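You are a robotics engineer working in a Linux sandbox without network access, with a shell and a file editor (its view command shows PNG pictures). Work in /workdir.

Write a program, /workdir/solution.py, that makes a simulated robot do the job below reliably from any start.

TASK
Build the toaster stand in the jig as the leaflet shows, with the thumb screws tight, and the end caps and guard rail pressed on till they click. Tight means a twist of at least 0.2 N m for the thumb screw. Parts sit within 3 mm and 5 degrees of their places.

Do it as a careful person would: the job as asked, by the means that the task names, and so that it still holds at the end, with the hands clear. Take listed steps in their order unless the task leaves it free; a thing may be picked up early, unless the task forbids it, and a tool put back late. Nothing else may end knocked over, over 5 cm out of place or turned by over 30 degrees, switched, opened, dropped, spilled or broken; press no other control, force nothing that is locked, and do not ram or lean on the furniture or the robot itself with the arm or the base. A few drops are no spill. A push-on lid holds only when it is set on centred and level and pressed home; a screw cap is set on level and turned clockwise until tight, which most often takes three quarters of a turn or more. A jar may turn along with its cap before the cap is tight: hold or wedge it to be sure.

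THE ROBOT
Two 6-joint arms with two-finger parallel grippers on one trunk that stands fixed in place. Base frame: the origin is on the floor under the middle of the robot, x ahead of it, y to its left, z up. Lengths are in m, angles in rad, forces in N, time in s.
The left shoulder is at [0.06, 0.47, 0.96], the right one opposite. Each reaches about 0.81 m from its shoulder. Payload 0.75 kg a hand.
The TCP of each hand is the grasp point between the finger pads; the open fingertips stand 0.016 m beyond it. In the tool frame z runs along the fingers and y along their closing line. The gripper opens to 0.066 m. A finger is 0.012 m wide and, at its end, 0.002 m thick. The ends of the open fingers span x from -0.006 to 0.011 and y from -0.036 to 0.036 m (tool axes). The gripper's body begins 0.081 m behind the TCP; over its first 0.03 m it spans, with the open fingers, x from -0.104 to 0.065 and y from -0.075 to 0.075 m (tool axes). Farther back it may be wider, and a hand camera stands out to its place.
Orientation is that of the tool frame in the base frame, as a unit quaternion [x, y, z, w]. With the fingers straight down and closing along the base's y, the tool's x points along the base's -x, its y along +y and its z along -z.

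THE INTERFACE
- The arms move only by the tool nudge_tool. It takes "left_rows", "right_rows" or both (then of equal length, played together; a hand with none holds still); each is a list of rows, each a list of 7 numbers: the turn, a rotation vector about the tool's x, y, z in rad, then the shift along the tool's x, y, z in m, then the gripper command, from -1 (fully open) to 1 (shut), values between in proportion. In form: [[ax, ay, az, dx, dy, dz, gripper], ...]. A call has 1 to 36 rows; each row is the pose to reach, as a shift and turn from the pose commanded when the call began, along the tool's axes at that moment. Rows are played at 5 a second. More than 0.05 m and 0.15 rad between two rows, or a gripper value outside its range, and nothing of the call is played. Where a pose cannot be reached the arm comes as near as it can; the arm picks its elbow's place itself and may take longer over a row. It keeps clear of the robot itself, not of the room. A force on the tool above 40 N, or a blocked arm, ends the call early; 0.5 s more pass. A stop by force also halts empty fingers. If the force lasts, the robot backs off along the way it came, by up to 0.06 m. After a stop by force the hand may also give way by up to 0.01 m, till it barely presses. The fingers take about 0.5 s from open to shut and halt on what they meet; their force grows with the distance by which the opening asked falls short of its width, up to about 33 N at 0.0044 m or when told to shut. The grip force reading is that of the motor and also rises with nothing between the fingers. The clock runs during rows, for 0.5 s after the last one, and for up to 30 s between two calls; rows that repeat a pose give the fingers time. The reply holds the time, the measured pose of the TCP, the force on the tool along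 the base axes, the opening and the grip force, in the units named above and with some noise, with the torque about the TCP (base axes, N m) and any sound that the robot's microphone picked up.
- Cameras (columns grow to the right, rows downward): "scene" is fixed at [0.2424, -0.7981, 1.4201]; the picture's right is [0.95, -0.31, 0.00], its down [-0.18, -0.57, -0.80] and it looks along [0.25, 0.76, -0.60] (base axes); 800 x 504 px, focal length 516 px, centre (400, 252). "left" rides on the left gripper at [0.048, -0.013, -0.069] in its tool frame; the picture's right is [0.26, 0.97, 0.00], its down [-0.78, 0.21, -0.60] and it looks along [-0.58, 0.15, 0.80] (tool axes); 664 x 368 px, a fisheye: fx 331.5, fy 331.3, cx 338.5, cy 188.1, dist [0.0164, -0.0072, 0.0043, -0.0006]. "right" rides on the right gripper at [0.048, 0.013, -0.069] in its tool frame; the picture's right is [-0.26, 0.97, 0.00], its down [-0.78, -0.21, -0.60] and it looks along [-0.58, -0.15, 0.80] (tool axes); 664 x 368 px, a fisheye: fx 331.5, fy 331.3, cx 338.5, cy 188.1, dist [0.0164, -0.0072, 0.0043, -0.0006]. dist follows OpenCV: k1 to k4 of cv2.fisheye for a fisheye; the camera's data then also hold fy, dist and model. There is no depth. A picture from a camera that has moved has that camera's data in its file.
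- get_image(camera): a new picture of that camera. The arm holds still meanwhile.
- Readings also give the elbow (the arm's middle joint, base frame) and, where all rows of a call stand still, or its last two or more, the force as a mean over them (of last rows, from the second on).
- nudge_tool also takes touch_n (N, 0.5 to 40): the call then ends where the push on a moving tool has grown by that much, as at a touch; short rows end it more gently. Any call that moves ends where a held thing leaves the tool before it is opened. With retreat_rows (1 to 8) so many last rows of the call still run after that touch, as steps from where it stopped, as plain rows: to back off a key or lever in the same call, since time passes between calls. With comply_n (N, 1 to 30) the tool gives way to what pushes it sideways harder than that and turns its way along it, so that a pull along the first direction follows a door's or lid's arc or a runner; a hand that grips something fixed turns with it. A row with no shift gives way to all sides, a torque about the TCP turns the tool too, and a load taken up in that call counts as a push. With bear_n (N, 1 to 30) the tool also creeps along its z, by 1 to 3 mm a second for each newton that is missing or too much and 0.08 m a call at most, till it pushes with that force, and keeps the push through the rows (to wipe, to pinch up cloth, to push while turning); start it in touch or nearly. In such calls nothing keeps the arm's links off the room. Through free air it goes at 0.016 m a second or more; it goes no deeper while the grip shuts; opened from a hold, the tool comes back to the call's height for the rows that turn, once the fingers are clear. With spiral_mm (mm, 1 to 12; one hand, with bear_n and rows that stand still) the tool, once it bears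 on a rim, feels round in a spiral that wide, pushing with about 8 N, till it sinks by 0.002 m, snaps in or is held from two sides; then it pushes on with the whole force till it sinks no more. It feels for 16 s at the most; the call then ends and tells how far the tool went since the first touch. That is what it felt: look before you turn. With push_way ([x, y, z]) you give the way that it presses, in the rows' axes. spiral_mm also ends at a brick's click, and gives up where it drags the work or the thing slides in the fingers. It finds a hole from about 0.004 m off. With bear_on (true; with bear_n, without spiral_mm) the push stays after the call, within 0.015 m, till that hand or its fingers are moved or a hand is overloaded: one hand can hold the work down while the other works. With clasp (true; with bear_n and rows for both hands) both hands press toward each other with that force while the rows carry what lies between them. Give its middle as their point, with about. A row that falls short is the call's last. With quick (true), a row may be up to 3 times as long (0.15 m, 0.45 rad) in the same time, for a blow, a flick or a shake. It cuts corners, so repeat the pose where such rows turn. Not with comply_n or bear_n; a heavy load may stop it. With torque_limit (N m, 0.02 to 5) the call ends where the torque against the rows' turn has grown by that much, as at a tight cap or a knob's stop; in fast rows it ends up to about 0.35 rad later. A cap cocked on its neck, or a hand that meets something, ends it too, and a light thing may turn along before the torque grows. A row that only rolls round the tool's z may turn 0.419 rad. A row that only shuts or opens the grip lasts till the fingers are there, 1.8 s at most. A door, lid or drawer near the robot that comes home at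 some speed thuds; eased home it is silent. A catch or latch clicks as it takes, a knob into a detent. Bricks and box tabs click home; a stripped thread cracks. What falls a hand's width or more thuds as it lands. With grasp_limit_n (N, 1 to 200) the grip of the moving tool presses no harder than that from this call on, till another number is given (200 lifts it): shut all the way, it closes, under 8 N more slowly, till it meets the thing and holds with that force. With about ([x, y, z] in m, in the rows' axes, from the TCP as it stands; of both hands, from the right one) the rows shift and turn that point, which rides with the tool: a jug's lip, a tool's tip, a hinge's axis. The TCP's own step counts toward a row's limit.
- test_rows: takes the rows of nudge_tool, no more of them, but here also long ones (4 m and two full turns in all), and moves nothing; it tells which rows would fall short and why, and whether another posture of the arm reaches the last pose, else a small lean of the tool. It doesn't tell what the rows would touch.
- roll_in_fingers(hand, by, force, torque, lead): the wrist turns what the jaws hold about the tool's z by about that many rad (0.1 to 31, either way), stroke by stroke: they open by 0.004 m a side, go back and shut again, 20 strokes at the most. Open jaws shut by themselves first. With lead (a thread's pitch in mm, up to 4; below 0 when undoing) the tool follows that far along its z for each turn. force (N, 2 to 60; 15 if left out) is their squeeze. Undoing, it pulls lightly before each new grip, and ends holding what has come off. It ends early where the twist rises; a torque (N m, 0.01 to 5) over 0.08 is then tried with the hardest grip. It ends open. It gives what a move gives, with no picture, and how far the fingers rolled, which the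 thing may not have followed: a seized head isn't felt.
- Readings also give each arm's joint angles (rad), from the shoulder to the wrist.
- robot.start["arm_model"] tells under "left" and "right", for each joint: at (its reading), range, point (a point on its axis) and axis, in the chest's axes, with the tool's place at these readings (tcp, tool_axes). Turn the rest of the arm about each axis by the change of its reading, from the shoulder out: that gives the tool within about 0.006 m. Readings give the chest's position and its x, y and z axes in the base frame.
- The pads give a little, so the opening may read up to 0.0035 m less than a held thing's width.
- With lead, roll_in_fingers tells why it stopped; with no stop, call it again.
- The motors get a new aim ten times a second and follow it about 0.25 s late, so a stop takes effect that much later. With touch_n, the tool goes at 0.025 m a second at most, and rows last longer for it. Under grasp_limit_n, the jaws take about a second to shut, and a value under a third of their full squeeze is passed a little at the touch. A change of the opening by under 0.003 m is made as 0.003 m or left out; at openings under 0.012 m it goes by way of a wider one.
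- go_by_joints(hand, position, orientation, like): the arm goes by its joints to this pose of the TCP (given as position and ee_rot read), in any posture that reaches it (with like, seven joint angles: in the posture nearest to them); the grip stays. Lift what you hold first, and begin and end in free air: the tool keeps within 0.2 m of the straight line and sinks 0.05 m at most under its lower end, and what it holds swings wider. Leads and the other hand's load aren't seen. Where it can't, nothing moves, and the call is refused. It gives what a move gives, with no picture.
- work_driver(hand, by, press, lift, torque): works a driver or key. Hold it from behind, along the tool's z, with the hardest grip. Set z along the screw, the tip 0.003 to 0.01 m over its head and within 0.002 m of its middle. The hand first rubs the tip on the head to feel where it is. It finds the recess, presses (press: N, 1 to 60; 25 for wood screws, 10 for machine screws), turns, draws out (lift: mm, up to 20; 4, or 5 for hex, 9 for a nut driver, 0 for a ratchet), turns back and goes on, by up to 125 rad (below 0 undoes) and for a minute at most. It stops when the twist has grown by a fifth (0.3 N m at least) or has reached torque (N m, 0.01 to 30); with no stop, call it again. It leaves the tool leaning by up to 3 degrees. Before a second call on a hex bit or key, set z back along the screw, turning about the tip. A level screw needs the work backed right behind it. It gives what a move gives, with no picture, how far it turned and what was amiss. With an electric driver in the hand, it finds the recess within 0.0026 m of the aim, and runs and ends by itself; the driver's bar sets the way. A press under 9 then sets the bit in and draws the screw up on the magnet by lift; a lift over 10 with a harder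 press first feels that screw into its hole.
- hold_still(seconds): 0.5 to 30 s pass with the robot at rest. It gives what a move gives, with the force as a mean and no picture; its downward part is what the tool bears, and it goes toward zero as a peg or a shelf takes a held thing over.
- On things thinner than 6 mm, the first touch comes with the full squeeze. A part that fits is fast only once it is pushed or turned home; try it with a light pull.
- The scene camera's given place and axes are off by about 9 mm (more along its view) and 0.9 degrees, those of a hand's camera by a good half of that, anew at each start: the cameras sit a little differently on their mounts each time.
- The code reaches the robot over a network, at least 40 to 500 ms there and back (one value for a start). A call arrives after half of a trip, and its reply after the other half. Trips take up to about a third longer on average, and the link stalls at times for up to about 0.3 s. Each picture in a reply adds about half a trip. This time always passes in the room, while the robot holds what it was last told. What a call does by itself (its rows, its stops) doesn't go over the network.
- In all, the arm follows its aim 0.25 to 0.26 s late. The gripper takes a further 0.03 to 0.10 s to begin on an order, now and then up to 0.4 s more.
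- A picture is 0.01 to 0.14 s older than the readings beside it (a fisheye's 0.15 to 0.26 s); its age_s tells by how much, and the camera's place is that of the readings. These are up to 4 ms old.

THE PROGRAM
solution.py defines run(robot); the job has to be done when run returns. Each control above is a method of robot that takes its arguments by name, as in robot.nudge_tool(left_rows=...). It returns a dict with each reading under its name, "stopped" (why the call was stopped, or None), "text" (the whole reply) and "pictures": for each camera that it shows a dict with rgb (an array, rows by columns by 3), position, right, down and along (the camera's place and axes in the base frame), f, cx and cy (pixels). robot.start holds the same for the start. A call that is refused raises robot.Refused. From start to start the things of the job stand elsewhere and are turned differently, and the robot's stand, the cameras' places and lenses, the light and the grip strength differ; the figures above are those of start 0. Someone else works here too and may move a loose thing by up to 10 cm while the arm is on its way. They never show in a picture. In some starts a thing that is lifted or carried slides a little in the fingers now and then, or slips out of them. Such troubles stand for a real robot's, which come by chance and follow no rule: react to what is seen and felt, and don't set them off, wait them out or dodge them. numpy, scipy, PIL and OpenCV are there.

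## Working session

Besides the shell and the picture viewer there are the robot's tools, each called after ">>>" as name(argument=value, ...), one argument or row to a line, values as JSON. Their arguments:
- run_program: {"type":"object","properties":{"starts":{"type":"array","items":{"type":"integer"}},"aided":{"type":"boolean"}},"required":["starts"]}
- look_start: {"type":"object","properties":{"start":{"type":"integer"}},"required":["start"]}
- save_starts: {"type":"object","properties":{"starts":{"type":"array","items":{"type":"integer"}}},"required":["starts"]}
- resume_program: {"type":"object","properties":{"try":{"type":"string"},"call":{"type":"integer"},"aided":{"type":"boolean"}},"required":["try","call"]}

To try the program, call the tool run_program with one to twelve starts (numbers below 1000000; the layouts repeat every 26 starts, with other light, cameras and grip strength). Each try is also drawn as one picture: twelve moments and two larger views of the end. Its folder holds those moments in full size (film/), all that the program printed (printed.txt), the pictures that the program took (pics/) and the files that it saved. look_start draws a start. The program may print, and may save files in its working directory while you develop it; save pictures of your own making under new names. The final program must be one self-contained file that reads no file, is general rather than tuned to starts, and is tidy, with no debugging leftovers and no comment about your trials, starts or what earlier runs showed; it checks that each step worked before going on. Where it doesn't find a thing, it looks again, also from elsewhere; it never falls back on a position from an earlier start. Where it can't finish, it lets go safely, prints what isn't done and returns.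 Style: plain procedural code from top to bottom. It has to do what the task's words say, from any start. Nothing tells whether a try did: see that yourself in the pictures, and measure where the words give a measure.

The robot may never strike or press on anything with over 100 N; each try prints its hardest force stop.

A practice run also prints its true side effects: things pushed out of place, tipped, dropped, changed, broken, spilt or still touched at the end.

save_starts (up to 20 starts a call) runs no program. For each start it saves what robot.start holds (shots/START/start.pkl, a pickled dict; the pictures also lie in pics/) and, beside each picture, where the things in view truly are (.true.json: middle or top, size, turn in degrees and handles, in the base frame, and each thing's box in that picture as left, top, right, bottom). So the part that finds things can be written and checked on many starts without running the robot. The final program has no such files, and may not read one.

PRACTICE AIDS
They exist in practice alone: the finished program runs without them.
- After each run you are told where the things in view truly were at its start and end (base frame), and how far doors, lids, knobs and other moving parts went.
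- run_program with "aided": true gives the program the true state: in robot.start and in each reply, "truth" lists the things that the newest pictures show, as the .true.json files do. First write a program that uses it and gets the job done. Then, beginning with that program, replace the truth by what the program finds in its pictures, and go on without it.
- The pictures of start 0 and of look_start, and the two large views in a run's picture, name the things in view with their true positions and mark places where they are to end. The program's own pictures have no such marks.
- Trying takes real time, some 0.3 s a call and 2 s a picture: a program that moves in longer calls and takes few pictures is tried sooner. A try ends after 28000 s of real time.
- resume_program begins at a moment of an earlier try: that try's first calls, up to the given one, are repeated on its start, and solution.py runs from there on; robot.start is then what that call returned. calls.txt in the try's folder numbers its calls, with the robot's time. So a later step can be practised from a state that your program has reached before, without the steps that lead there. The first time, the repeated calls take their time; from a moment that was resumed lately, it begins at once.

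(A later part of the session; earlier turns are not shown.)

```bash
cd /workdir; cat src/d_arms.py src/f_plan.py src/g_move.py
```

```text
# ---------------------------------------------------------------- the arms

LOW = np.array([-3.0, -1.7, 0.42, -2.6, 0.15, -3.0])
HIGH = np.array([3.0, 1.24, 3.05, 2.6, 2.16, 3.0])
UPPER_ARM = np.array([0.0596, 0, 0.3])
FOREARM, HAND_LENGTH = 0.3, 0.2


def spin(angle, axis):
    """Turns by one or many angles about y (axis 1) or z (axis 2)."""
    R = np.zeros(np.shape(angle) + (3, 3))
    i, j = (axis + 1) % 3, (axis + 2) % 3
    R[..., axis, axis] = 1
    R[..., i, i] = R[..., j, j] = np.cos(angle)
    R[..., j, i] = np.sin(angle)
    R[..., i, j] = -np.sin(angle)
    return R


def chain(arm, q, shoulder):
    """The links of an arm for one or many sets of joint angles."""
    q = np.asarray(q)
    upper = spin(arm.sign * q[..., 0], 2) @ spin(q[..., 1], 1)
    fore = upper @ spin(q[..., 2], 1)
    bent = fore @ spin(arm.sign * q[..., 3], 2) @ spin(q[..., 4], 1)
    elbow = shoulder + upper @ UPPER_ARM
    wrist = elbow + FOREARM * fore[..., 2]
    tool = np.zeros(q.shape[:-1] + (4, 4))
    tool[..., :3, :3] = bent @ spin(arm.sign * q[..., 5], 2)
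    tool[..., :3, 3] = wrist + HAND_LENGTH * bent[..., 2]
    tool[..., 3, 3] = 1
    axes = [arm.sign * Z + 0 * elbow, upper[..., 1], upper[..., 1], arm.sign * fore[..., 2], bent[..., 1],
            arm.sign * bent[..., 2]]
    points = [shoulder + 0 * elbow] * 2 + [elbow] + [wrist] * 3
    return Record(upper=upper, fore=fore, shoulder=shoulder, elbow=elbow, wrist=wrist, tool=tool,
                  axes=np.stack(axes, -2), points=np.stack(points, -2))


def joint_rates(links):
    """How the tool turns and shifts with each joint."""
    return np.vstack([links.axes.T, np.cross(links.axes, links.tool[:3, 3] - links.points).T])


def joints_for(arm, T, shoulder):
    """Joint angles for one or many poses of the tool; a pose out of reach gets a negative elbow angle."""
    w = T[..., :3, 3] - HAND_LENGTH * T[..., :3, 2] - shoulder
    upper = norm(UPPER_ARM)
    cosine = ((w ** 2).sum(-1) - upper ** 2 - FOREARM ** 2) / (2 * upper * FOREARM)
    bend = np.arccos(np.clip(cosine, -1, 1))
    crook = np.arctan2(UPPER_ARM[0], UPPER_ARM[2])
    waist = np.arctan2(w[..., 1], w[..., 0])
    lean = np.arctan2(np.hypot(w[..., 0], w[..., 1]), w[..., 2]) - crook
    lean -= np.arctan2(FOREARM * np.sin(bend), upper + FOREARM * np.cos(bend))
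    M = np.swapaxes(spin(waist, 2) @ spin(lean + bend + crook, 1), -1, -2) @ T[..., :3, :3]
    return np.stack([arm.sign * waist, lean, np.where(cosine > 1, 1 - cosine, bend + crook),
                     arm.sign * np.arctan2(M[..., 1, 2], M[..., 0, 2]), np.arccos(np.clip(M[..., 2, 2], -1, 1)),
                     arm.sign * np.arctan2(M[..., 2, 1], -M[..., 2, 0])], -1)


def weight_torques(links, load):
    """The torques that the links' weights and a load at the fingers put on the joints."""
    along = links.tool[..., :3, 2]
    masses = [(1, 0.79, links.shoulder + 0.68 * (links.elbow - links.shoulder)),
              (2, 0.73, links.elbow + 0.63 * (links.wrist - links.elbow)),
              (4, 0.76, links.wrist + 0.09 * along), (4, load, links.tool[..., :3, 3])]
    total = 0
    for last, mass, centre in masses:
        lever = np.cross(centre[..., None, :] - links.points, -Z)
        total = total + 9.81 * mass * (lever * links.axes).sum(-1) * (np.arange(6) <= last)
    return total


# The errors of an arm: offsets of its joints, their give under weight, the shift of its shoulder,
# and a small turn and shift of the tool that fades and comes anew as the arm moves.
OFFSETS, GIVE, SHIFT, DRIFT = slice(0, 6), slice(6, 12), slice(12, 15), slice(15, 21)
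DRIFT_SIZE = np.array([0.15 * DEG] * 3 + [0.7 * MM] * 3)
ERROR_SIZE = np.concatenate([np.array([1.2, 1, 1.2, 2.5, 2.5, 3]) * DEG, np.array([0, 0.1, 0.2, 0.3, 0.3, 0]) * DEG,
                             [7 * MM] * 3, DRIFT_SIZE])


def load_of(arm):
    return arm.held.mass * arm.borne if arm.held else 0.0


def joint_errors(arm, q):
    return arm.errors[OFFSETS] + arm.errors[GIVE] * weight_torques(chain(arm, q, arm.shoulder), load_of(arm))


def true_shoulder(arm):
    return arm.shoulder + arm.errors[SHIFT]


def true_links(arm, q=None):
    """The links where they truly are at these readings of the joints, by default the present ones."""
    q = arm.q if q is None else q
    links = chain(arm, q + joint_errors(arm, q), true_shoulder(arm))
    links.tool[..., :3, :3] = turn(arm.errors[DRIFT][:3]) @ links.tool[..., :3, :3]
    links.tool[..., :3, 3] += arm.errors[DRIFT][3:]
    return links


def readings_for(arm, T):
    """The readings of the joints at which the tool truly has these poses."""
    T = np.array(T)
    T[..., :3, :3] = turn(-arm.errors[DRIFT][:3]) @ T[..., :3, :3]
    T[..., :3, 3] -= arm.errors[DRIFT][3:]
    q = joints_for(arm, T, true_shoulder(arm))
    return q - joint_errors(arm, q)


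def leeway(q):
    """How far joint angles are from the nearest limit; negative beyond it."""
    return np.minimum(q - LOW, HIGH - q).min(-1)


def read_joints(arm, reading):
    """The joint angles, made sharper by the finer readings of the tool's pose."""
    q = np.delete(reading[arm.name + "_joint angles"], 2).astype(float)
    links = chain(arm, q, arm.shoulder)
    tool = pose(reading[arm.name + "_position"], Rotation.from_quat(reading[arm.name + "_ee_rot"]).as_matrix())
    weight = np.array([1.0] * 3 + [7.0] * 3)
    rates = joint_rates(links) * weight[:, None]
    return q + np.linalg.solve(rates.T @ rates + np.eye(6), rates.T @ (weight * step_between(links.tool, tool)))


# ---------------------------------------------------------------- keeping clear

FAR, HEAVY = 0.04, 0.15
HOLDING_TORQUES = np.array([0.5, 0.2, 0.4])


def finger_balls():
    """Balls (x, y, z, radius) that fill the finger on the side of +y, with its tip at y = 0."""
    balls, z = [], 15.0
    while z > -78:
        back, front, inner, outer = (np.interp(-z, (-16, 37, 50, 81), values) for values in (
            (-1.5, -18.6, -23, -25), (9.4, 19.8, 29.5, 24), (0, 5.3, 6, 6), (2.1, 24, 28, 34)))
        r = (outer - inner) / 2
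        balls += [(x, inner + r, z, r) for x in np.linspace(back + r, front - r, 4 if z > 5 else 3)]
        z -= max(3, 1.3 * r)
    return np.array(balls) * MM


def body_balls(sign):
    balls = [(x, y, -96, 16) for x in (-15, 15) for y in np.linspace(-60, 60, 7)]
    balls += [(x, y, z, 17) for x in (-89, -68) for y in (-8, 8) for z in (-101, -120)]
    balls += [(-45, 0, -120, 24), (0, 0, -135, 38), (0, 0, -170, 38), (0, 0, -205, 42)]
    balls += [(54, 14 * sign, -77, 17), (40, 14 * sign, -95, 14)]
    return np.array(balls, float) * MM


FINGER_BALLS = finger_balls()


def hand_balls(arm, opening):
    finger = FINGER_BALLS + (0, opening / 2, 0, 0)
    return np.vstack([finger, finger * (1, -1, 1, 1), body_balls(arm.sign)])


def placed_balls(T, balls):
    centres = balls[:, :3] @ np.swapaxes(T[..., :3, :3], -1, -2) + T[..., None, :3, 3]
    return np.concatenate([centres, np.broadcast_to(balls[:, 3:], centres.shape[:-1] + (1,))], -1)


def link_balls(links):
    share = np.linspace(0, 0.85, 6)[:, None]
    fore = links.elbow[..., None, :] + share * (links.wrist - links.elbow)[..., None, :]
    return np.concatenate([fore, np.full(fore.shape[:-1] + (1,), 0.042)], -1)


def gaps_to(balls, placed):
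    """Distance of each ball from the nearest of some placed shapes, up to FAR."""
    centres, radii = np.ascontiguousarray(balls[:, :3].T, np.float32), balls[:, 3].astype(np.float32)
    gaps = np.full(len(balls), FAR, np.float32)
    if not len(balls):
        return gaps
    low, high = centres.min(1) - radii.max() - FAR, centres.max(1) + radii.max() + FAR
    for form, T in placed:
        middle, half = carry(T, (form.low + form.high) / 2), (form.high - form.low) / 2
        if (np.abs(middle - (low + high) / 2) > (high - low) / 2 + np.abs(T[:3, :3]) @ half).any():
            continue
        local = T[:3, :3].T.astype(np.float32) @ (centres - T[:3, 3:].astype(np.float32))
        x, y, z = (np.abs(local[k] - float(form.low[k] + half[k])) - float(half[k]) for k in range(3))
        near = np.nonzero(np.maximum(np.maximum(x, y), z) < radii + gaps)[0]
        if len(near):
            rounding = form.boxes[:, 6:]
            x, y, z = (np.abs(local[k, near] - form.boxes[:, k, None]) - form.boxes[:, 3 + k, None] for k in range(3))
            flat = box_gap(x + rounding, y + rounding) - rounding
            gaps[near] = np.minimum(gaps[near], box_gap(flat, z).min(0) - radii[near])
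    return gaps


def box_gap(a, b):
    """Distance from a corner, given the distances beyond its two sides."""
    return np.sqrt(np.maximum(a, 0) ** 2 + np.maximum(b, 0) ** 2) + np.minimum(np.maximum(a, b), 0)


def gap_to(balls, form, T):
    return gaps_to(balls, [(form, T)])


def room_gap(balls, placed):
    """For each set of balls, its least distance from the table and some placed shapes."""
    flat = balls.reshape(-1, 4)
    return np.minimum(flat[:, 2] - flat[:, 3] - TABLE, gaps_to(flat, placed)).reshape(balls.shape[:-1]).min(-1)


def ball_gap(balls, others):
    """For each set of balls, its least distance from some other balls."""
    flat = balls.reshape(-1, 4)
    gaps = np.full(len(flat), FAR)
    low, high = (others[:, :3] - others[:, 3:]).min(0) - FAR, (others[:, :3] + others[:, 3:]).max(0) + FAR
    near = ((flat[:, :3] + flat[:, 3:] > low) & (flat[:, :3] - flat[:, 3:] < high)).all(1)
    if near.any():
        gaps[near] = (cdist(flat[near, :3], others[:, :3]) - others[:, 3]).min(1) - flat[near, 3]
    return np.minimum(gaps.reshape(balls.shape[:-1]).min(-1), FAR)


def obstacles(skip=(), walls=True):
    placed = [(thing.form, place(thing)) for thing in world.things if not any(thing is other for other in skip)]
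    return placed + world.walls + [(FORMS["stand"], np.eye(4))] if walls else placed


def arm_balls(arm, links, opening):
    return np.concatenate([placed_balls(links.tool, hand_balls(arm, opening)), link_balls(links)], -2)


def gap_between(arm, q):
    """For one or many sets of joint angles, how near the arm comes to the other one."""
    other = other_arm(arm)
    return ball_gap(arm_balls(arm, true_links(arm, q), 0.05), arm_balls(other, true_links(other), 0.05))


def arm_gap(arm, q, opening=None):
    """For one or many sets of joint angles, how near the arm and its load come to anything."""
    links, other = true_links(arm, q), other_arm(arm)
    balls = arm_balls(arm, links, arm.opening if opening is None else opening)
    if arm.held:
        balls = np.concatenate([balls, placed_balls(links.tool @ arm.held.pose, arm.held.form.balls)], -2)
    gap = room_gap(balls, obstacles([arm.held]))
    others = arm_balls(other, true_links(other), other.opening) + (0, 0, 0, 0.008)
    gap = np.minimum(gap, ball_gap(balls, np.vstack([others[:2 * len(FINGER_BALLS):5], others[2 * len(FINGER_BALLS):]])))
    return np.minimum(gap, links.tool[..., 0, 3] - 0.18)


def weight_cost(thing, poses, grips):
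    """How near the thing's weight comes to twisting it out of each grip."""
    lever = (inverse(grips) @ np.append(thing.form.centre, 1))[..., :3]
    torques = 9.81 * thing.mass * np.cross(lever, (poses @ grips)[..., 2, :3])
    return ((torques / HOLDING_TORQUES) ** 2).sum(-1)


def least_bend(mass):
    """With the elbow straighter than this, friction and a load together read as a force that stops the arm."""
    return 4.4 * mass - 0.6


def joint_span(a, b):
    return np.linalg.norm((a - b) * (0.6, 0.5, 0.35, 0.15, 0.2, 0.13), axis=-1)


def joint_line(a, b, pitch):
    return a + np.linspace(0, 1, int(joint_span(a, b) / pitch) + 2)[1:, None] * (b - a)


def waypoints(arm, goal, count):
    """Joint angles strewn round both ends of a way and between them, the later ones farther; a heavy load leans little."""
    share = np.clip(RANDOM.uniform(-0.7, 1.7, (count, 1)), 0, 1)
    load = pose(carry(arm.held.pose, arm.held.form.centre)) if arm.held else np.eye(4)
    poses = true_links(arm, arm.q + share * (goal - arm.q)).tool @ load
    size = np.linspace(0.5, 1, count)[:, None] * np.maximum(RANDOM.uniform(-0.3, 1, (count, 5)), 0)
    poses[:, :3, 3] += 0.15 * size[:, :1] * RANDOM.normal(size=(count, 3)) * (1, 1, 0.5) + size[:, 1:3] @ [-0.3 * X, 0.4 * Z]
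    turns = RANDOM.normal(size=(count, 3)) * (size[:, 3:] @ [(0.6, 0.6, 0), 1.3 * Z])
    if load_of(arm) > HEAVY:
        ends = true_links(arm, np.array([arm.q, goal])).tool[:, 2, :3]
        turns[:, :2] = 0.3 * turns[:, :2] + np.cross(np.einsum("nij,nj->ni", poses[:, :3, :3], unit((1 - share) * ends[0] + share * ends[1])), Z)[:, :2]
    for part in ((1, 1, 0), Z):
        poses[:, :3, :3] = Rotation.from_rotvec(turns * part).as_matrix() @ poses[:, :3, :3]
    return np.clip(readings_for(arm, poses @ inverse(load)), LOW + 0.1, HIGH - 0.1)


def shortened(corners, is_clear):
    """A way with its corners cut where there is room."""
    for attempt in range(30):
        if attempt % 10 == 0:
            for k in reversed(range(1, len(corners) - 1)):
                if is_clear(corners[k - 1], corners[k + 1]):
                    del corners[k]
        elif attempt < 20 and len(corners) > 2:
            i, k = np.sort(RANDOM.choice(len(corners) - 1, 2, replace=False))
            a, b = (corners[n] + RANDOM.random() * (corners[n + 1] - corners[n]) for n in (i, k))
            if is_clear(a, b):
                corners[i + 1:k + 1] = [a, b]
    return corners


def burdens(arm, q):
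    """How much a load twists in the grip and how much it strains the arm."""
    twist = weight_cost(arm.held, chain(arm, q, arm.shoulder).tool @ arm.held.pose, inverse(arm.held.pose))
    by_pocket = arm.held.kind == "shelf" and arm.width < 16 * MM
    return np.column_stack([twist / (0.07 if by_pocket else 0.3), (least_bend(arm.held.mass) - q[:, 2]) / 0.05])


def route(arm, goal, wanted, patience):
    """Joint angles that lead to the goal clear of everything and easy on a heavy load, or None."""
    start = arm.q
    ends = arm_gap(arm, np.array([start, goal]))
    bearable = 1 + np.maximum(burdens(arm, np.array([start, goal])).max(0), 0) if load_of(arm) > HEAVY else None

    def is_free(q):
        needed = np.minimum(ends[0] + 4 * wanted * joint_span(q, start), ends[1] + 4 * wanted * joint_span(q, goal)) - 3 * MM
        free = arm_gap(arm, q) >= np.minimum(needed, wanted)
        return free if bearable is None else free & (burdens(arm, q) < bearable).all(1)

    def is_clear(a, b):
        line = joint_line(a, b, 0.012)
        return (len(line) < 8 or is_free(line[2::5]).all()) and is_free(line).all()

    def grow(tree, target):
        """Stretch a tree of ways toward a target as far as there is room; True if it gets there."""
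        way = tree[np.argmin(joint_span(np.array([way[-1] for way in tree]), target))]
        line = joint_line(way[-1], target, 0.012)
        for part in np.array_split(line, len(line) // 8 + 1):
            free = np.cumprod(is_free(part)).sum()
            if free:
                tree.append(way + [part[free - 1]])
            if free < len(part):
                return False
        return True

    if is_clear(start, goal):
        return [goal]
    trees = [[[start]], [[goal]]]
    for targets in np.array_split(waypoints(arm, goal, patience), patience // 40):
        for target in targets[is_free(targets)]:
            for first, second in (trees, trees[::-1]):
                size = len(first)
                grow(first, target)
                if len(first) > size and grow(second, first[-1][-1]):
                    return shortened(trees[0][-1] + trees[1][-1][-2::-1], is_clear)[1:]
    return None


# ---------------------------------------------------------------- moving
# A joint sags under weight and trails its aim by a band of friction; the aims allow for both.

SAG = np.array([0, 2.4, 2.5, 12, 4, 0]) * 1e-3
SOFTNESS = np.array([10, 5, 6, 30, 15, 30]) * 1e-3
BAND, BAND_PER_WEIGHT = np.array([2, 4.5, 6, 2.5, 3, 2.8]) * 1e-3, np.array([0, 1.2, 0, 0, 0, 0]) * 1e-3


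class Trouble(Exception):
    """A step has not gone as planned."""


def grip_for(opening):
    return float(np.clip(1 - opening / 0.033, -1, 1))


def torques_from(links, force, point):
    return (np.cross(point[..., None, :] - links.points, force[..., None, :]) * links.axes).sum(-1)


def sag_and_band(arm, q):
    links = chain(arm, q, arm.shoulder)
    own = weight_torques(links, 0.0)
    load = 0 * own
    if arm.held:
        middle = (links.tool @ arm.held.pose @ np.append(arm.held.form.centre, 1))[..., :3]
        load = torques_from(links, -9.81 * load_of(arm) * Z, middle)
    return SAG * own + SOFTNESS * load, BAND + BAND_PER_WEIGHT * np.abs(own + load)


def aims_for(arm, path):
    sags, bands = sag_and_band(arm, np.vstack([arm.q, path]))
    lead, before, aims = np.clip(arm.aim + sags[0] - arm.q, -bands[0], bands[0]), arm.q, []
    for q, sag, band in zip(path, sags[1:], bands[1:]):
        lead, before = np.clip(lead + 25 * (q - before), -band, band), q
        aims.append(q - sag + lead)
    return np.array(aims)


def paced(arm, corners, speed=1.0, wary=False):
    """Joint angles row by row along straight pieces, starting and ending gently; if wary, slower near things."""
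    fine = np.vstack([corners[0]] + [joint_line(a, b, 0.002) for a, b in zip(corners, corners[1:])])
    if wary:
        speed = speed * np.clip(np.repeat(arm_gap(arm, fine[1::8]), 8)[:len(fine) - 1] / FAR, 0.3, 1)
    tools = chain(arm, fine, arm.shoulder).tool
    shifts = np.linalg.norm(np.diff(tools[:, :3, 3], axis=0), axis=1)
    turns = np.linalg.norm(rotvec_of(tools[1:, :3, :3] @ np.swapaxes(tools[:-1, :3, :3], 1, 2)), axis=1)
    effort = np.maximum.reduce([shifts / 0.04, turns / 0.11, np.abs(np.diff(fine, axis=0)).max(1) / 0.18]) / speed
    effort = np.concatenate([[0], np.cumsum(effort + 1e-9)])
    pace = np.ones(int(effort[-1]) + 2)
    pace[[0, -1]] = 0.5
    at = np.cumsum(pace) / pace.sum() * effort[-1]
    return np.column_stack([np.interp(at, effort, joint) for joint in fine.T])


def rows_to(arm, aims, quick):
    """Rows for the first aims that fit into one call, and the aims that are left; long steps are halved."""
    aims, most = np.vstack([arm.aim, aims]), 2.5 if quick else 1
    for _ in range(6):
        tools = chain(arm, aims, arm.shoulder).tool
        steps = inverse(tools[:-1]) @ tools[1:]
        long = np.linalg.norm(steps[:, :3, 3], axis=1) > 0.048 * most
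        long |= np.linalg.norm(rotvec_of(steps[:, :3, :3]), axis=1) > 0.135 * most
        if not long.any():
            break
        at = np.nonzero(long)[0]
        aims = np.insert(aims, at + 1, (aims[at] + aims[at + 1]) / 2, 0)
    local = inverse(tools[0]) @ tools[1:37]
    rows = np.column_stack([rotvec_of(local[:, :3, :3]), local[:, :3, 3], np.full(len(local), arm.grip)])
    rows = rows[np.cumsum(np.linalg.norm(rows[:, :3], axis=1) > 2.2) == 0]
    return rows, aims[1:len(rows) + 1], aims[len(rows) + 1:]


def play(arm, aims, free=True, **options):
    """Send the aims. After a move through free air, where the joints came to rest shows what the aim truly is."""
    for _ in range(20):
        rows, sent, aims = rows_to(arm, aims, options.get("quick"))
        expected = arm.q
        for aim, sag, band in zip(sent, *sag_and_band(arm, sent)):
            expected = np.clip(expected, aim + sag - band, aim + sag + band)
        try:
            reply = world.robot.nudge_tool(**{arm.name + "_rows": rows.tolist()}, **options)
        except world.robot.Refused as refusal:
            raise Trouble(f"a move was refused: {refusal}") from None
        take_reading(reply)
        world.clicks += any(line.startswith("heard") and ("snap" in line or "click" in line) for line in reply["text"].splitlines())
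        arm.aim = arm.q.copy() if reply["stopped"] else sent[-1]
        if reply["stopped"]:
            break
        if not len(aims):
            arm.aim = arm.aim + 0.6 * free * (arm.q - expected)
            break
    for each in world.arms.values():
        if each.held and (each.opening < 0.3 * each.width - MM or each is arm and "left the tool" in str(reply["stopped"])):
            forget(each.held)
            each.held = None
            raise Trouble("it has slipped out of the fingers")
    return reply


def follow(arm, path, **options):
    aims = aims_for(arm, np.array(path))
    return play(arm, np.vstack([aims, aims[-1]]), **options)


def straight(A, B, pitch=0.004):
    """Poses on the straight way from one to another."""
    step = step_between(A, B)
    count = int(max(norm(step[3:]), 0.15 * norm(step[:3])) / pitch) + 1
    return np.array([moved(A, step * (k + 1) / count) for k in range(count)])


def glide(arm, *poses, speed=0.4, start=None, **options):
    """Move the tool in straight lines through the poses; False if the move was stopped."""
    corners = [arm.pose if start is None else start, *poses]
    path = [paced(arm, readings_for(arm, [A, *straight(A, B)]), speed) for A, B in zip(corners, poses)]
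    return not follow(arm, np.vstack(path), **options)["stopped"]


def set_grip(arm, grip):
    arm.grip = grip
    play(arm, np.array([arm.aim]), free=False)


def off_target(arm, target, points, way):
    """How far some points of the tool are from where the target wants them: across a way at most, and along it."""
    miss = carry(arm.pose, points) - carry(target, points)
    along = miss @ way
    return np.linalg.norm(miss - along[:, None] * way, axis=1).max(), along.mean()


def bring(arm, target, points, way, tolerance, tries=4):
    """Come to a pose along a way, again and again until some points of the tool are near enough to their places."""
    if off_target(arm, target, points, way)[0] > 0.025:
        raise Trouble("things are not where they were")
    for attempt in range(tries):
        run_up = [shifted(target, -0.004 * way)] if attempt or abs(off_target(arm, target, points, way)[1]) < 0.003 else []
        if not glide(arm, *run_up, target):
            return False
        across, along = off_target(arm, target, points, way)
        trace("bring", across / MM, along / MM)  #D
        if across < tolerance * (1 + 0.2 * attempt) and abs(along) < 2 * MM:
            break
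    return True


def travel(arm, q, tries=((0.025, 400),)):
    """Go to these joint angles clear of everything; each try names the room wanted and the patience in planning."""
    for wanted, patience in tries:
        corners = route(arm, q, wanted, patience)
        if corners is not None:
            return not follow(arm, paced(arm, [arm.q, *corners], 1 - load_of(arm), wary=True))["stopped"]
    trace("no route")  #D
    return False
```

```bash
cd /workdir; cat src/m_fasten.py src/h_look.py devx.py
```

```text
# ---------------------------------------------------------------- screws

KNOB, KNOB_MARGIN, STROKE_STEP, PITCH, TIGHT = 0.0252, 0.006, 6 * DEG, 0.001, 0.2


def screw_frame(seat):
    """The seat of a screw, with the base's axes as far as the shelf is level."""
    T = goal_of(seat)
    return pose(T[:3, 3], axes_from(T[:3, 2], Y))


def stroke_poses(seat, grip, angles, height):
    return np.array([screw_frame(seat) @ pose(height * Z, turn(angle * Z)) @ grip for angle in angles])


def stroke_costs(arm, tools, screw):
    """How hard it is to have the open hand at each of a row of poses on a knob."""
    gaps = room_gap(hand_at(arm, tools, np.full(len(tools), KNOB + 2 * KNOB_MARGIN)), obstacles([screw]))
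    return reach_cost(arm, 0, tools, raised(tools, 0.006), backed(tools, 0.02)) + 2 * ramp(gaps, 7 * MM, 0) + 9 * (gaps < 2 * MM)


def stroke_plan(arm, seat):
    """The grip on a knob and the angles, clockwise, of the stroke that turns it fastest and with most ease."""
    angles, best = -np.arange(81) * STROKE_STEP, Record(merit=0)
    for grip, _, cost in pinches((0, 0, 21), X, -Z, KNOB / MM, range(-85, 86, 5), [7, 11]):
        tools = stroke_poses(seat, grip, angles, 0)
        costs = stroke_costs(arm, tools, seat.thing) + cost
        swings = np.abs(np.diff(readings_for(arm, tools), axis=0)).max(1)
        for first in range(60):
            for last in range(first + 1, first + 21):
                if max(costs[first], costs[last]) > 5 or swings[last - 1] > 0.4:
                    break
                merit = (last - first) / (1 + costs[first:last + 1].max()) / (4 + 1.2 * np.maximum(swings[first:last], 0.15).sum())
                if merit > best.merit:
                    best = Record(merit=merit, arm=arm, grip=grip, angles=angles[first:last + 1])
    return best


def swing(arm, poses, grip):
    """Shut or open the fingers, then go briskly through some poses; gives the twist about the upright at the end."""
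    arm.grip = grip
    aims = aims_for(arm, paced(arm, readings_for(arm, poses), 2))
    return play(arm, np.vstack([arm.aim, aims, aims[-1]]), free=grip < 1, quick=True)[arm.name + "_wrist_torque"][2]


def start_thread(arm, seat):
    """Turn a screw that has just been set in, as far as the hand comes with it."""
    axis = screw_frame(seat)
    tools = np.array([turned(arm.pose, -k * STROKE_STEP * axis[:3, 2], axis[:3, 3]) for k in range(21)])
    q = readings_for(arm, tools)
    easy = (stroke_costs(arm, tools, arm.held) < 4) & (gap_between(arm, q) > 0.02)
    count = np.cumprod(easy[1:] & (np.abs(np.diff(q, axis=0)).max(1) < 0.4)).sum()
    if count:
        follow(arm, paced(arm, readings_for(arm, raised(tools[:count + 1], -2 * MM))), free=False)
    seat.turned = count * STROKE_STEP


def return_stroke(arm, poses):
    swing(arm, poses[::-1], grip_for(KNOB + 2 * KNOB_MARGIN))
    across, along = off_target(arm, poses[0], [PADS], poses[0][:3, 2])
    if across > 2 * MM or abs(along) > 2.5 * MM:
        approach(arm, poses[0], 0, 1.2 * MM)


def twist_borne(arm, poses):
    """The most twist that the shut fingers put on a knob, over what the same steps take with open fingers."""
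    felt = []
    for grip in (arm.grip, 1.0):
        felt.append([swing(arm, poses[k:k + 2], grip) for k in range(len(poses) - 1)])
        return_stroke(arm, poses)
    trace("twists", np.array(felt) * 10)  #D
    return np.max(np.subtract(felt[1], felt[0]))


def tighten(seat):
    """Turn a screw stroke by stroke till it is down and the fingers, at their hardest grip, slip on its knob."""
    screw = seat.thing
    plan = max((stroke_plan(arm, seat) for arm in world.arms.values()), key=lambda each: each.merit)
    if not plan.merit:
        raise Trouble("it is out of reach")
    arm, twists = plan.arm, []
    trace("stroke", arm.name, plan.merit, plan.angles[[0, -1]] / DEG, np.arccos(-plan.grip[2, 2]) / DEG)  #D

    def poses():
        return stroke_poses(seat, plan.grip, plan.angles, max(RESTING["screw"] - PITCH * seat.turned / (2 * np.pi), 0))

    if gap_between(arm, readings_for(arm, poses())).min() < FAR:
        park(other_arm(arm))
    arm.grip = grip_for(KNOB + 2 * KNOB_MARGIN)
    go_to(arm, backed(poses()[0], BACK_OFF))
    look_at(arm.name, screw)
    if not (approach(arm, poses()[0], 0.02, 1.5 * MM) and approach(arm, poses()[0], 0, 1.2 * MM)):
        let_go(arm, KNOB + 2 * KNOB_MARGIN)
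        raise Trouble("the fingers do not get to its knob")
    down, twist = 2 * np.pi * RESTING["screw"] / PITCH, 0
    for last in max(seat.turned, down) + np.array([1.2, 2.5, 4, 7]):
        for _ in range(200):
            if seat.turned > last:
                break
            twists.append(swing(arm, raised(poses(), -1.5 * MM), 1.0))
            seat.turned += np.ptp(plan.angles)
            return_stroke(arm, poses())
            if len(twists) > 4 and min(twists[-2:]) > np.median(twists) + TIGHT:
                break
        trace("turned", seat.turned / 2 / np.pi, np.array(twists[-8:]) * 10, np.median(twists or [0]))  #D
        twist = twist_borne(arm, poses()[:6])
        if twist > TIGHT + 0.03:
            break
    glide(arm, backed(arm.pose, BACK_OFF))
    unsettle_stand()
    set_place(screw, raised(goal_of(seat), 0.003), size_of(1, (0.5, 0.5, 3)), seat.base)
    for watcher, far in ((arm, 0.16), (other_arm(arm), 0.2), (arm, 0.25)):
        if go_to_see(watcher, carry(goal_of(seat), (0, 0, 0.014)), 0.1, far, [carry(goal_of(seat), (0, 0, 0.2))], 10 * DEG):
            view = look_at(watcher.name, screw)
            trace("down?", view.fits[screw.name], height_over(screw, goal_of(seat)) / MM, twist, snap(view))  #D
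            if shows(view, screw) and height_over(screw, goal_of(seat)) < 1.5 * MM:
                break
    else:
        seat.turned = down * (1 - height_over(screw, goal_of(seat)) / RESTING["screw"])
        raise Trouble("it has not gone down")
    if twist < TIGHT:
        raise Trouble("it is not felt to be tight")
    seat.fast = True


# ---------------------------------------------------------------- push fits

def press(arm, point, forces):
    """Bear down on a point harder and harder till it clicks; the aims allow for the give of the joints."""
    q, clicks, height = arm.q, world.clicks, arm.pose[2, 3]
    give = SOFTNESS * torques_from(true_links(arm), Z, point)
    for force in forces:
        aim = np.clip(aims_for(arm, q[None])[0] - force * give, LOW - 0.1, HIGH)
        reply = play(arm, np.linspace(arm.aim, aim, 4)[[1, 2, 3, 3]], free=False)
        rd(arm, "press %d sunk %.1f" % (force, (height - arm.pose[2, 3]) / MM))  #D
        if world.clicks > clicks or reply["stopped"] or arm.pose[2, 3] < height - 7 * MM:
            break
    follow(arm, [arm.q, arm.q], free=False)
    unsettle_stand()
    return world.clicks > clicks


def press_on_top(seat):
    """Press a part home with the tips of the shut fingers."""
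    thing = seat.thing
    top = np.array([0, 0, thing.form.high[2]])
    azimuths = range(0, 180, 10) if seat.kind == "cap" else range(-40, 41, 10)
    tilts = range(-80, 81, 10) if seat.kind == "cap" else (-75, -65, -55, 55, 65, 75)
    tools = place(thing) @ [grip for a in azimuths for grip, _, _ in pinches(top / MM, turn(a * DEG * Z) @ X, -Z, 0, tilts, [12])]
    options = []
    for arm in world.arms.values():
        touching = tools.copy()
        for _ in range(12):
            touching[room_gap(hand_at(arm, touching, np.zeros(len(tools))), [(thing.form, place(thing))]) < 0, 2, 3] += MM
        costs = reach_cost(arm, 0, touching, raised(touching, 0.02), raised(touching, -0.03)) + RANDOM.random(len(tools))
        costs += room_cost(arm, raised(touching, -2 * MM), np.full(len(tools), -2 * MARGINS[-1]), 0.02, obstacles([thing]))[0]
        options.append((costs.min(), arm, touching[costs.argmin()]))
    cost, arm, T = min(options, key=lambda option: option[0])
    if not np.isfinite(cost):
        raise Trouble("it is out of reach")
    arm.grip, grip = 1.0, inverse(place(thing)) @ T
    go_to(arm, raised(T, 0.02))
    look_at(arm.name, thing)
    T = place(thing) @ grip
    bring(arm, raised(T, 0.004), [PADS], -Z, 1.2 * MM, 3)
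    glide(arm, raised(T, -0.003), speed=0.15, free=False)
    seat.fast = press(arm, carry(place(thing), top), (15, 22, 29, 35, 40))
    glide(arm, raised(T, 0.03), free=False)
    if not seat.fast:
        raise Trouble("it has not clicked")


# ---------------------------------------------------------------- looking

WIDE_OPEN = 0.066


def viewpoints(arm, target, near, far, lowest, count):
    """Poses of the hand from which its camera has the target above or between its fingers."""
    height = RANDOM.uniform(np.sin(lowest), 1, count)
    around = RANDOM.uniform(0, 2 * np.pi, count)
    ways = -np.column_stack([np.sqrt(1 - height ** 2) * np.cos(around), np.sqrt(1 - height ** 2) * np.sin(around), height])
    across = unit(np.cross(ways, RANDOM.normal(size=(count, 3))))
    axes = np.stack([across, np.cross(ways, across), ways], -1)
    off_centre = RANDOM.normal(size=(count, 3)) * (0.08, 0.12, 0) + (-0.2, 0, 0)
    cameras = np.tile(np.eye(4), (count, 1, 1))
    cameras[:, :3, :3] = axes @ Rotation.from_rotvec(off_centre).as_matrix()
    cameras[:, :3, 3] = target - ways * RANDOM.uniform(near, far, (count, 1))
    return cameras @ inverse(world.cameras[arm.name].pose), cameras[:, :3, 3], ways


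def in_sight(arm, tools, points):
    """For poses of the open hand, the share of some points that are in its camera's picture and clear of its fingers."""
    camera = world.cameras[arm.name].pose
    local = (points - tools[:, None, :3, 3]) @ tools[:, :3, :3]
    fingers = gather([(FINGER_HULLS[side], pose((0, side * 0.4875 * WIDE_OPEN, 0))) for side in SIDES])
    clear = ~hidden(camera[:3, 3], local.reshape(-1, 3), fingers, 3 * MM).reshape(local.shape[:2])
    ahead = carry(inverse(camera), local)
    return (clear & (abs(ahead[..., :2]) < ahead[..., 2:] * (1, 0.5)).all(-1)).mean(1)


def go_to_see(arm, points, near, far, seen_from=(), lowest=35 * DEG):
    """Take the hand to where its camera sees these points well, from another side than before, and open it."""
    points = np.atleast_2d(points)
    target = points.mean(0)
    tools, eyes, ways = viewpoints(arm, target, near, far, lowest, 4000)
    q = readings_for(arm, tools)
    merit = -1.2 * joint_span(q, arm.q) - 0.5 * np.linalg.norm(eyes - target, axis=1) / far - 0.3 * ways[:, 2]
    for eye in seen_from:
        merit -= 1.2 * ramp(np.arccos(np.clip(ways @ unit(target - eye), -1, 1)), 50 * DEG, 0) * (norm(target - eye) < 1.3 * far)
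    usable = np.nonzero((leeway(q) > 0.12) & (q[:, 2] > 0.8))[0]
    if len(usable):
        merit[usable] += 3 * in_sight(arm, tools[usable], points)
        usable = usable[np.argsort(-merit[usable])][:150]
        usable = usable[arm_gap(arm, q[usable], WIDE_OPEN) >= 0.03][:40]
    pieces = gather([(form, T) for form, T in obstacles([arm.held], walls=False)] + hulls_of(other_arm(arm)))
    for k in usable:
        merit[k] -= 3 * hidden(eyes[k], points, pieces, -1.5 * MM).mean()
    arrived = any(travel(arm, q[k]) for k in sorted(usable, key=lambda k: -merit[k])[:4])
    if arrived and arm.grip > -1:
        set_grip(arm, -1.0)
    return arrived


def orange_spots(view):
    """The orange blobs that have about the size of a socket: their pixels, places on the table and sizes."""
    mask = (tone_maps(view, 0)[TONES.index("orange")] > 50).astype(np.uint8)
    _, _, stats, centres = cv2.connectedComponentsWithStats(cv2.morphologyEx(mask, cv2.MORPH_CLOSE, np.ones((5, 5))))
    spots = []
    for centre, area in zip(centres[1:], stats[1:, 4]):
        ray = rays_of(view, centre)[0]
        distance = (TABLE + SOCKETS[0, 2] - view.pose[2, 3]) / min(ray[2], -1e-3)
        size = np.sqrt(area) / view.focal[0] * distance
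        if area >= 40 and 0.014 < size < 0.06:
            spots.append(Record(pixel=centre, point=view.pose[:3, 3] + distance * ray, size=size))
    return spots


def take_sockets(view, jig):
    """Take a picture's orange blobs for the jig's sockets, the likeliest pair first; gives how many are taken."""
    refresh(view)
    pairs, taken = list(itertools.product(orange_spots(view), range(4))), 0
    while pairs:
        options, moves = [], rates_between(jig, world.cameras[view.camera])
        for spot, k in pairs:
            point, across = carry(jig.pose, SOCKETS[k]), any_axes(rays_of(view, spot.pixel)[0])[:, :2].T
            rates, miss = across @ (step_at(jig.pose[:3, 3], point) @ moves)[3:], across @ (view.pose[:3, 3] - point)
            noise = np.eye(2) * np.interp(spot.size, (0.018, 0.032), (0.011, 0.004)) ** 2
            options.append((miss @ np.linalg.solve(rates @ world.spread @ rates.T + noise, miss), spot, k, rates, miss, noise))
        surprise, spot, k, *lesson = min(options, key=lambda option: option[0])
        if surprise > 12:
            break
        learn(*lesson)
        refresh(view)
        pairs, taken = [pair for pair in pairs if pair[0] is not spot and pair[1] != k], taken + 1
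    return taken


def jig_from(views):
    """The jig's rough pose from its orange sockets, or None if fewer than three show."""
    spots = [spot.point for view in views for spot in orange_spots(view)]
    if len(spots) < 3:
        return None
    spots = np.array(spots) * (1, 1, 0)
    best, found = 0, None
    for yaw in np.arange(-90, 90, 3) * DEG:
        corners = SOCKETS * (1, 1, 0) @ turn(yaw * Z).T
        for middle in (spots[:, None] - corners).reshape(-1, 3):
            near = np.exp(-(cdist(spots, middle + corners) / 0.04) ** 2)
            if np.sort(near.max(0))[1] > 0.3 and near.sum() + 2 * near.max(0).sum() > best:
                best = near.sum() + 2 * near.max(0).sum()
                middle = middle + np.average(spots[:, None] - corners - middle, (0, 1), near + 1e-9)
                found = pose(middle + TABLE * Z, turn(yaw * Z))
    return found


def park(arm):
    rest = readings_for(arm, pose((0.27, -0.5 * arm.sign, 1.1), np.diag([-1.0, 1, -1])))
    return joint_span(arm.q, rest) < 0.03 or travel(arm, rest, tries=((0.025, 400), (0.013, 1200), (0.006, 2400)))


def views_of(arm, points, count, near, far, before=(), lowest=35 * DEG, fit=True):
    """Pictures of some points from other sides than before; what is known already is fitted to each."""
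    views = []
    for _ in range(count):
        if go_to_see(arm, points, near, far, [view.pose[:3, 3] for view in (*before, *views)], lowest):
            views.append(look(arm.name) if fit else picture_of(arm.name))
    return views
# dev helpers, exec'd after final.py
import pickle,time,sys,json
np.set_printoptions(precision=3,suppress=True,linewidth=200)
class Rec:
    def __init__(s,robot,out='calls.pkl'):
        s.r=robot;s.start=robot.start;s.Refused=robot.Refused;s.f=open(out,'wb');s.n=0;s.truth=robot.start.get('truth');s.put(('start',{},dict(robot.start)))
    def put(s,x): pickle.dump(x,s.f);s.f.flush()
    def __getattr__(s,k):
        def f(**kw):
            s.n+=1;Rec.beat=time.time()
            r=getattr(s.r,k)(**kw);s.put((k,kw,dict(r)));s.last=r;Rec.beat=time.time()
            if r.get('stopped') or 'heard' in r.get('text',''): trace('!!',k,r.get('stopped'),[l for l in r['text'].split('\n') if 'heard' in l])
            if r.get('truth'): s.truth=r['truth']
            return r
        return f
def load_calls(run):
    f=open(run if run.endswith('pkl') else f'/workdir/runs/{run}/calls.pkl','rb');out=[]
    while True:
        try: out.append(pickle.load(f))
        except EOFError: return out
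def notes(r): return [l for l in r['text'].split('\n') if not any(k in l for k in('_position','_ee_rot','force:','_torque','_opening','angles','_elbow','chest','time:','allow'))]
def rz(a): return turn(Z*a*DEG)
def tool(az=0,tilt=0,roll=0): return rz(az)@turn(-Y*tilt*DEG)@np.diag([-1.,1,-1])@rz(-roll)
def truth_things(truth):
    ts=truth['things'] if isinstance(truth,dict) else truth
    return ts
def shots_truth(s):
    out={}
    for c in ('scene','left','right'):
        for t in json.load(open(f'/workdir/shots/{s%26}/pics/000_{c}.true.json'))['things']: out[(t['name'],tuple(t['centre']))]=t
    return sorted(out.values(),key=lambda t:(t['name'],t['centre'][1]))
def init_truth(ts,small=True):
    sp=size_of((.05,.05,.5),(.5,.5,.2));tr=size_of((.05,.05,1),(3,3,.1))
    by=lambda n:[t for t in ts if t['name']==n]
    t=by('assembly jig')[0];jig=add_thing('jig',pose((*t['centre'][:2],.74),rz(t['yaw']%180-90)),size_of((.01,.01,.3),(.3,.3,.05)))
    fs=sorted(by('side frame'),key=lambda t:-t['centre'][1])
    add_thing('frame tray',pose((*fs[0]['centre'][:2],.74),rz(fs[0]['yaw']-90)),tr)
    for t in fs: add_thing('frame',pose((*t['centre'][:2],.7484),rz(t['yaw']-90))@pose((0,-.009,0)),size_of(.5,(.5,.5,.2)))
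    for t in by('cross brace'): add_thing('brace',pose(t['centre'],rz(t['yaw'])),size_of((.3,.3+t['tilt'],.5),.5))
    t=by('steel shelf')[0];add_thing('shelf tray',pose((*t['centre'][:2],.74),rz(t['yaw'])),tr)
    add_thing('shelf',pose((*t['centre'][:2],.7605),rz(t['yaw']+90))@pose((.0065,0,0)),sp)
    for t in by('guard rail'): add_thing('rail',pose((*t['centre'][:2],.7485),rz(t['yaw'])),size_of(1,.5))
    c=by('end cap')+by('thumb screw')
    tray=add_thing('small tray',jig.pose@pose((-.242,0,0)),size_of((.05,.05,3),(10,15,.1)))
    if small:
        for t in by('utensil hook'):
            if t['tilt']<5: add_thing('hook',pose(t['centre'],rz(t['yaw']+90))@pose((.014,0,.015)),size_of(2,1))
        for t in by('thumb screw'):
            if t['tilt']<5: add_thing('screw',pose(t['centre'])@pose((0,0,-.0075)),size_of(1,1))
        for t in by('end cap'):
            if t['tilt']<5: add_thing('cap',pose(t['centre'],rz(t['yaw']+90))@pose((0,0,-.0095)),size_of(1,1))
    world.walls=[(shape([box(300,0,140,260,0,330,'plain')]),jig.pose.copy())]
def overlay(view,things=None,sc=1.4,hands=False,text=''):
    im=np.ascontiguousarray((255*(view.rgb[:,:,::-1]/255.)**.7).astype(np.uint8));im=cv2.resize(im,None,fx=sc,fy=sc,interpolation=cv2.INTER_CUBIC)
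    hul=thing_hulls()
    L=[outline(view,t.form,place(t),hul,view.hulls,5) for t in (things or world.things)]
    if view.camera in world.arms: L+=[outline(view,FINGER_LINES[s],finger_place(world.arms[view.camera],s),spacing=6) for s in SIDES]
    for l in L:
        for u,r in zip(l.pixels,l.rim): cv2.circle(im,(int((u[0]+.5)*sc*4-2),int((u[1]+.5)*sc*4-2)),3,(0,255,0) if r else (0,0,255),-1,cv2.LINE_AA,2)
    if hands:
        for a in world.arms.values():
            if a.name!=view.camera:
                for b in arm_balls(a,true_links(a),a.opening):
                    u=pixels_of(view,b[:3]);d=b[:3]-view.pose[:3,3]
                    if d@view.pose[:3,2]>.02: cv2.circle(im,(int(u[0]*sc),int(u[1]*sc)),int(b[3]/norm(d)*view.focal[0]*sc),(255,128,0),1,cv2.LINE_AA)
    cv2.putText(im,text,(5,20),0,.6,(255,0,255),2)
    return im
def sheet(ims,out='/workdir/v/c.png',cols=2):
    ims=[cv2.resize(i,(int(ims[0].shape[0]*i.shape[1]/i.shape[0]),ims[0].shape[0])) if i.shape!=ims[0].shape else i for i in ims];w=max(i.shape[1] for i in ims)
    ims=[np.pad(i,((0,0),(0,w-i.shape[1]),(0,0))) for i in ims]
    while len(ims)%cols: ims.append(ims[0]*0)
    cv2.imwrite(out,np.vstack([np.hstack(ims[i:i+cols]) for i in range(0,len(ims),cols)]))
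def errs(a):
    e=a.errors;return f'off {e[:6]/DEG} give {e[6:12]/DEG} shift {e[12:15]/MM} drift {e[15:18]/DEG} {e[18:]/MM}'
def which_start():
    import os,re
    return int(re.search(r'start(\d+)',os.getcwd()).group(1))

def watchdog(seconds,idle=900):
    import threading,faulthandler
    t0=time.time()
    def w():
        while True:
            time.sleep(2)
            if time.time()-t0>seconds or time.time()-Rec.beat>idle:
                print('WATCHDOG',time.time()-t0,flush=True);faulthandler.dump_traceback(file=sys.__stderr__);os._exit(3)
    Rec.beat=time.time();threading.Thread(target=w,daemon=True).start()

# ---- logging, snapshots, checkpoints
import os
def _f(x):
    if isinstance(x,(float,np.floating)): return '%.2f'%x if abs(x)<10 else '%.1f'%x
    if isinstance(x,np.ndarray): return '['+' '.join('%.1f'%v for v in x.ravel())+']'
    if isinstance(x,(tuple,list)): return '('+' '.join(map(_f,x))+')'
    return str(x)
T0=time.time();LOG=None
def trace(*a):
    global LOG
    if LOG is None: LOG=open('log.txt','w')
    r=world.robot;LOG.write('%d %.0f/%.0f %s\n'%(getattr(r,'n',0),time.time()-T0,time.process_time(),' '.join(map(_f,a))));LOG.flush()
def snap(view):
    n=getattr(world.robot,'n',0);os.makedirs('snap',exist_ok=True)
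    cv2.imwrite('snap/%d.jpg'%n,overlay(view,text=str(n)),[cv2.IMWRITE_JPEG_QUALITY,88]);return ''
def in_hand_text(arm):
    t=arm.held;G=inverse(t.pose)
    if not hasattr(t,'G0') or t.G0[0] is not arm: t.G0=(arm,t.pose.copy())
    s=step_at(t.G0[1][:3,3],np.array([.003,0,.006]))@step_between(t.G0[1],t.pose);return _f(np.r_[s[:3]/DEG,s[3:]/MM])+' op %.1f'%(arm.opening/MM)
def grip_text(g,P):
    T=P@g.tool;z=T[:3,2];return '%s t%.0f az%.0f m%.0f %s'%(g.arm.name[0],np.arccos(-z[2])/DEG,np.arctan2(z[1],z[0])/DEG,g.margin/MM,np.round(g.tool[:3,3]/MM).astype(int))
def plan_text(th,p):
    return '%s %.2f %s -> %s %s'%(p.way,p.cost,grip_text(p.first,place(th)),grip_text(p.last,p.to.pose),getattr(getattr(p.to,'seat',None),'name',''))
def _forms(): return {**{('F',k):v for k,v in FORMS.items()},('R',):world.robot}
def mark_point(label=''):
    r=world.robot
    if not isinstance(r,Rec): return
    ids={id(v):k for k,v in _forms().items()}
    class P(pickle.Pickler):
        def persistent_id(s,o): return ids.get(id(o))
    os.makedirs('ck',exist_ok=True);rd=world.reading;world.reading={k:v for k,v in rd.items() if k!='pictures'}
    with open('ck/%d.pkl'%r.n,'wb') as f: P(f).dump(vars(world))
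    trace('CK',label)
def resume(robot,run,call):
    fs=_forms();fs[('R',)]=robot
    class U(pickle.Unpickler):
        def persistent_load(s,k): return fs[tuple(k)]
    vars(world).update(U(open(f'/workdir/runs/{run}/ck/{call}.pkl','rb')).load())
    for t in world.things: vars(t).setdefault("moves",0);vars(t).setdefault("combed",0)
    vars(world).setdefault("hints",[])
    if robot is not None: robot.n=call
def DEBUG(kind,e,good): trace('find',kind,'*' if good else '-',middle_of(FORMS[kind],e.pose)*1000,'tilt',np.arccos(e.pose[2,2])/DEG,'fit',e.fit,'hue',e.hue,'n',e.count)

def rd(arm,label=''):
    r=world.reading;n=arm.name
    trace(label,'p',arm.pose[:3,3]*1000,'F',np.array(r.get(n+'_mean force',r[n+'_force'])),'T*10',np.array(r[n+'_wrist_torque'])*10,'op',arm.opening*1000,'ff',r[n+'_finger_force'],'lag',(arm.aim-arm.q)*1000)
def dev_build(kinds):
    for kind in kinds:
        if not any(seat.kind == kind for seat in world.seats): world.seats += seats_for(kind)
        skip=[];seats=[s for s in world.seats if s.kind==kind]
        for _ in range(COUNTS[kind]+1):
            for s in seats:
                if s.thing and s.name not in skip:
                    trace('DONE',s.name,fasten(s));skip.append(s.name)
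            free=[s for s in seats if not s.thing and s.name not in skip]
            if not free: break
            if not move_parts(kind,free if kind=="hook" else free[:1]):
                trace('FAILED',free[0].name);print('FAILED',free[0].name);skip.append(free[0].name)
                for arm in world.arms.values():
                    if arm.held:
                        try: set_aside(arm)
                        except Trouble as t:
                            trace('set aside',t)
                            if arm.held: return
                if kind in('frame','shelf'): return
                if kind=='hook': break
    return True
_CALLS={}
def replay(run,ck,upto,kind=None,fit=True):
    """offline: resume checkpoint, replay readings, gather views (landmarks fitted)"""
    resume(None,run,ck)
    if run not in _CALLS: _CALLS.clear();_CALLS[run]=load_calls(run)
    C=_CALLS[run];views={}
    for i in range(ck+1,upto+1):
        k,kw,r=C[i]
        if k=='get_image':
            v=picture_of(kw['camera'],r);views[i]=v
            if fit: measure_things(v,[t for t in landmarks() if t.kind!=kind or t.done])
        else: take_reading(r)
    return views
```

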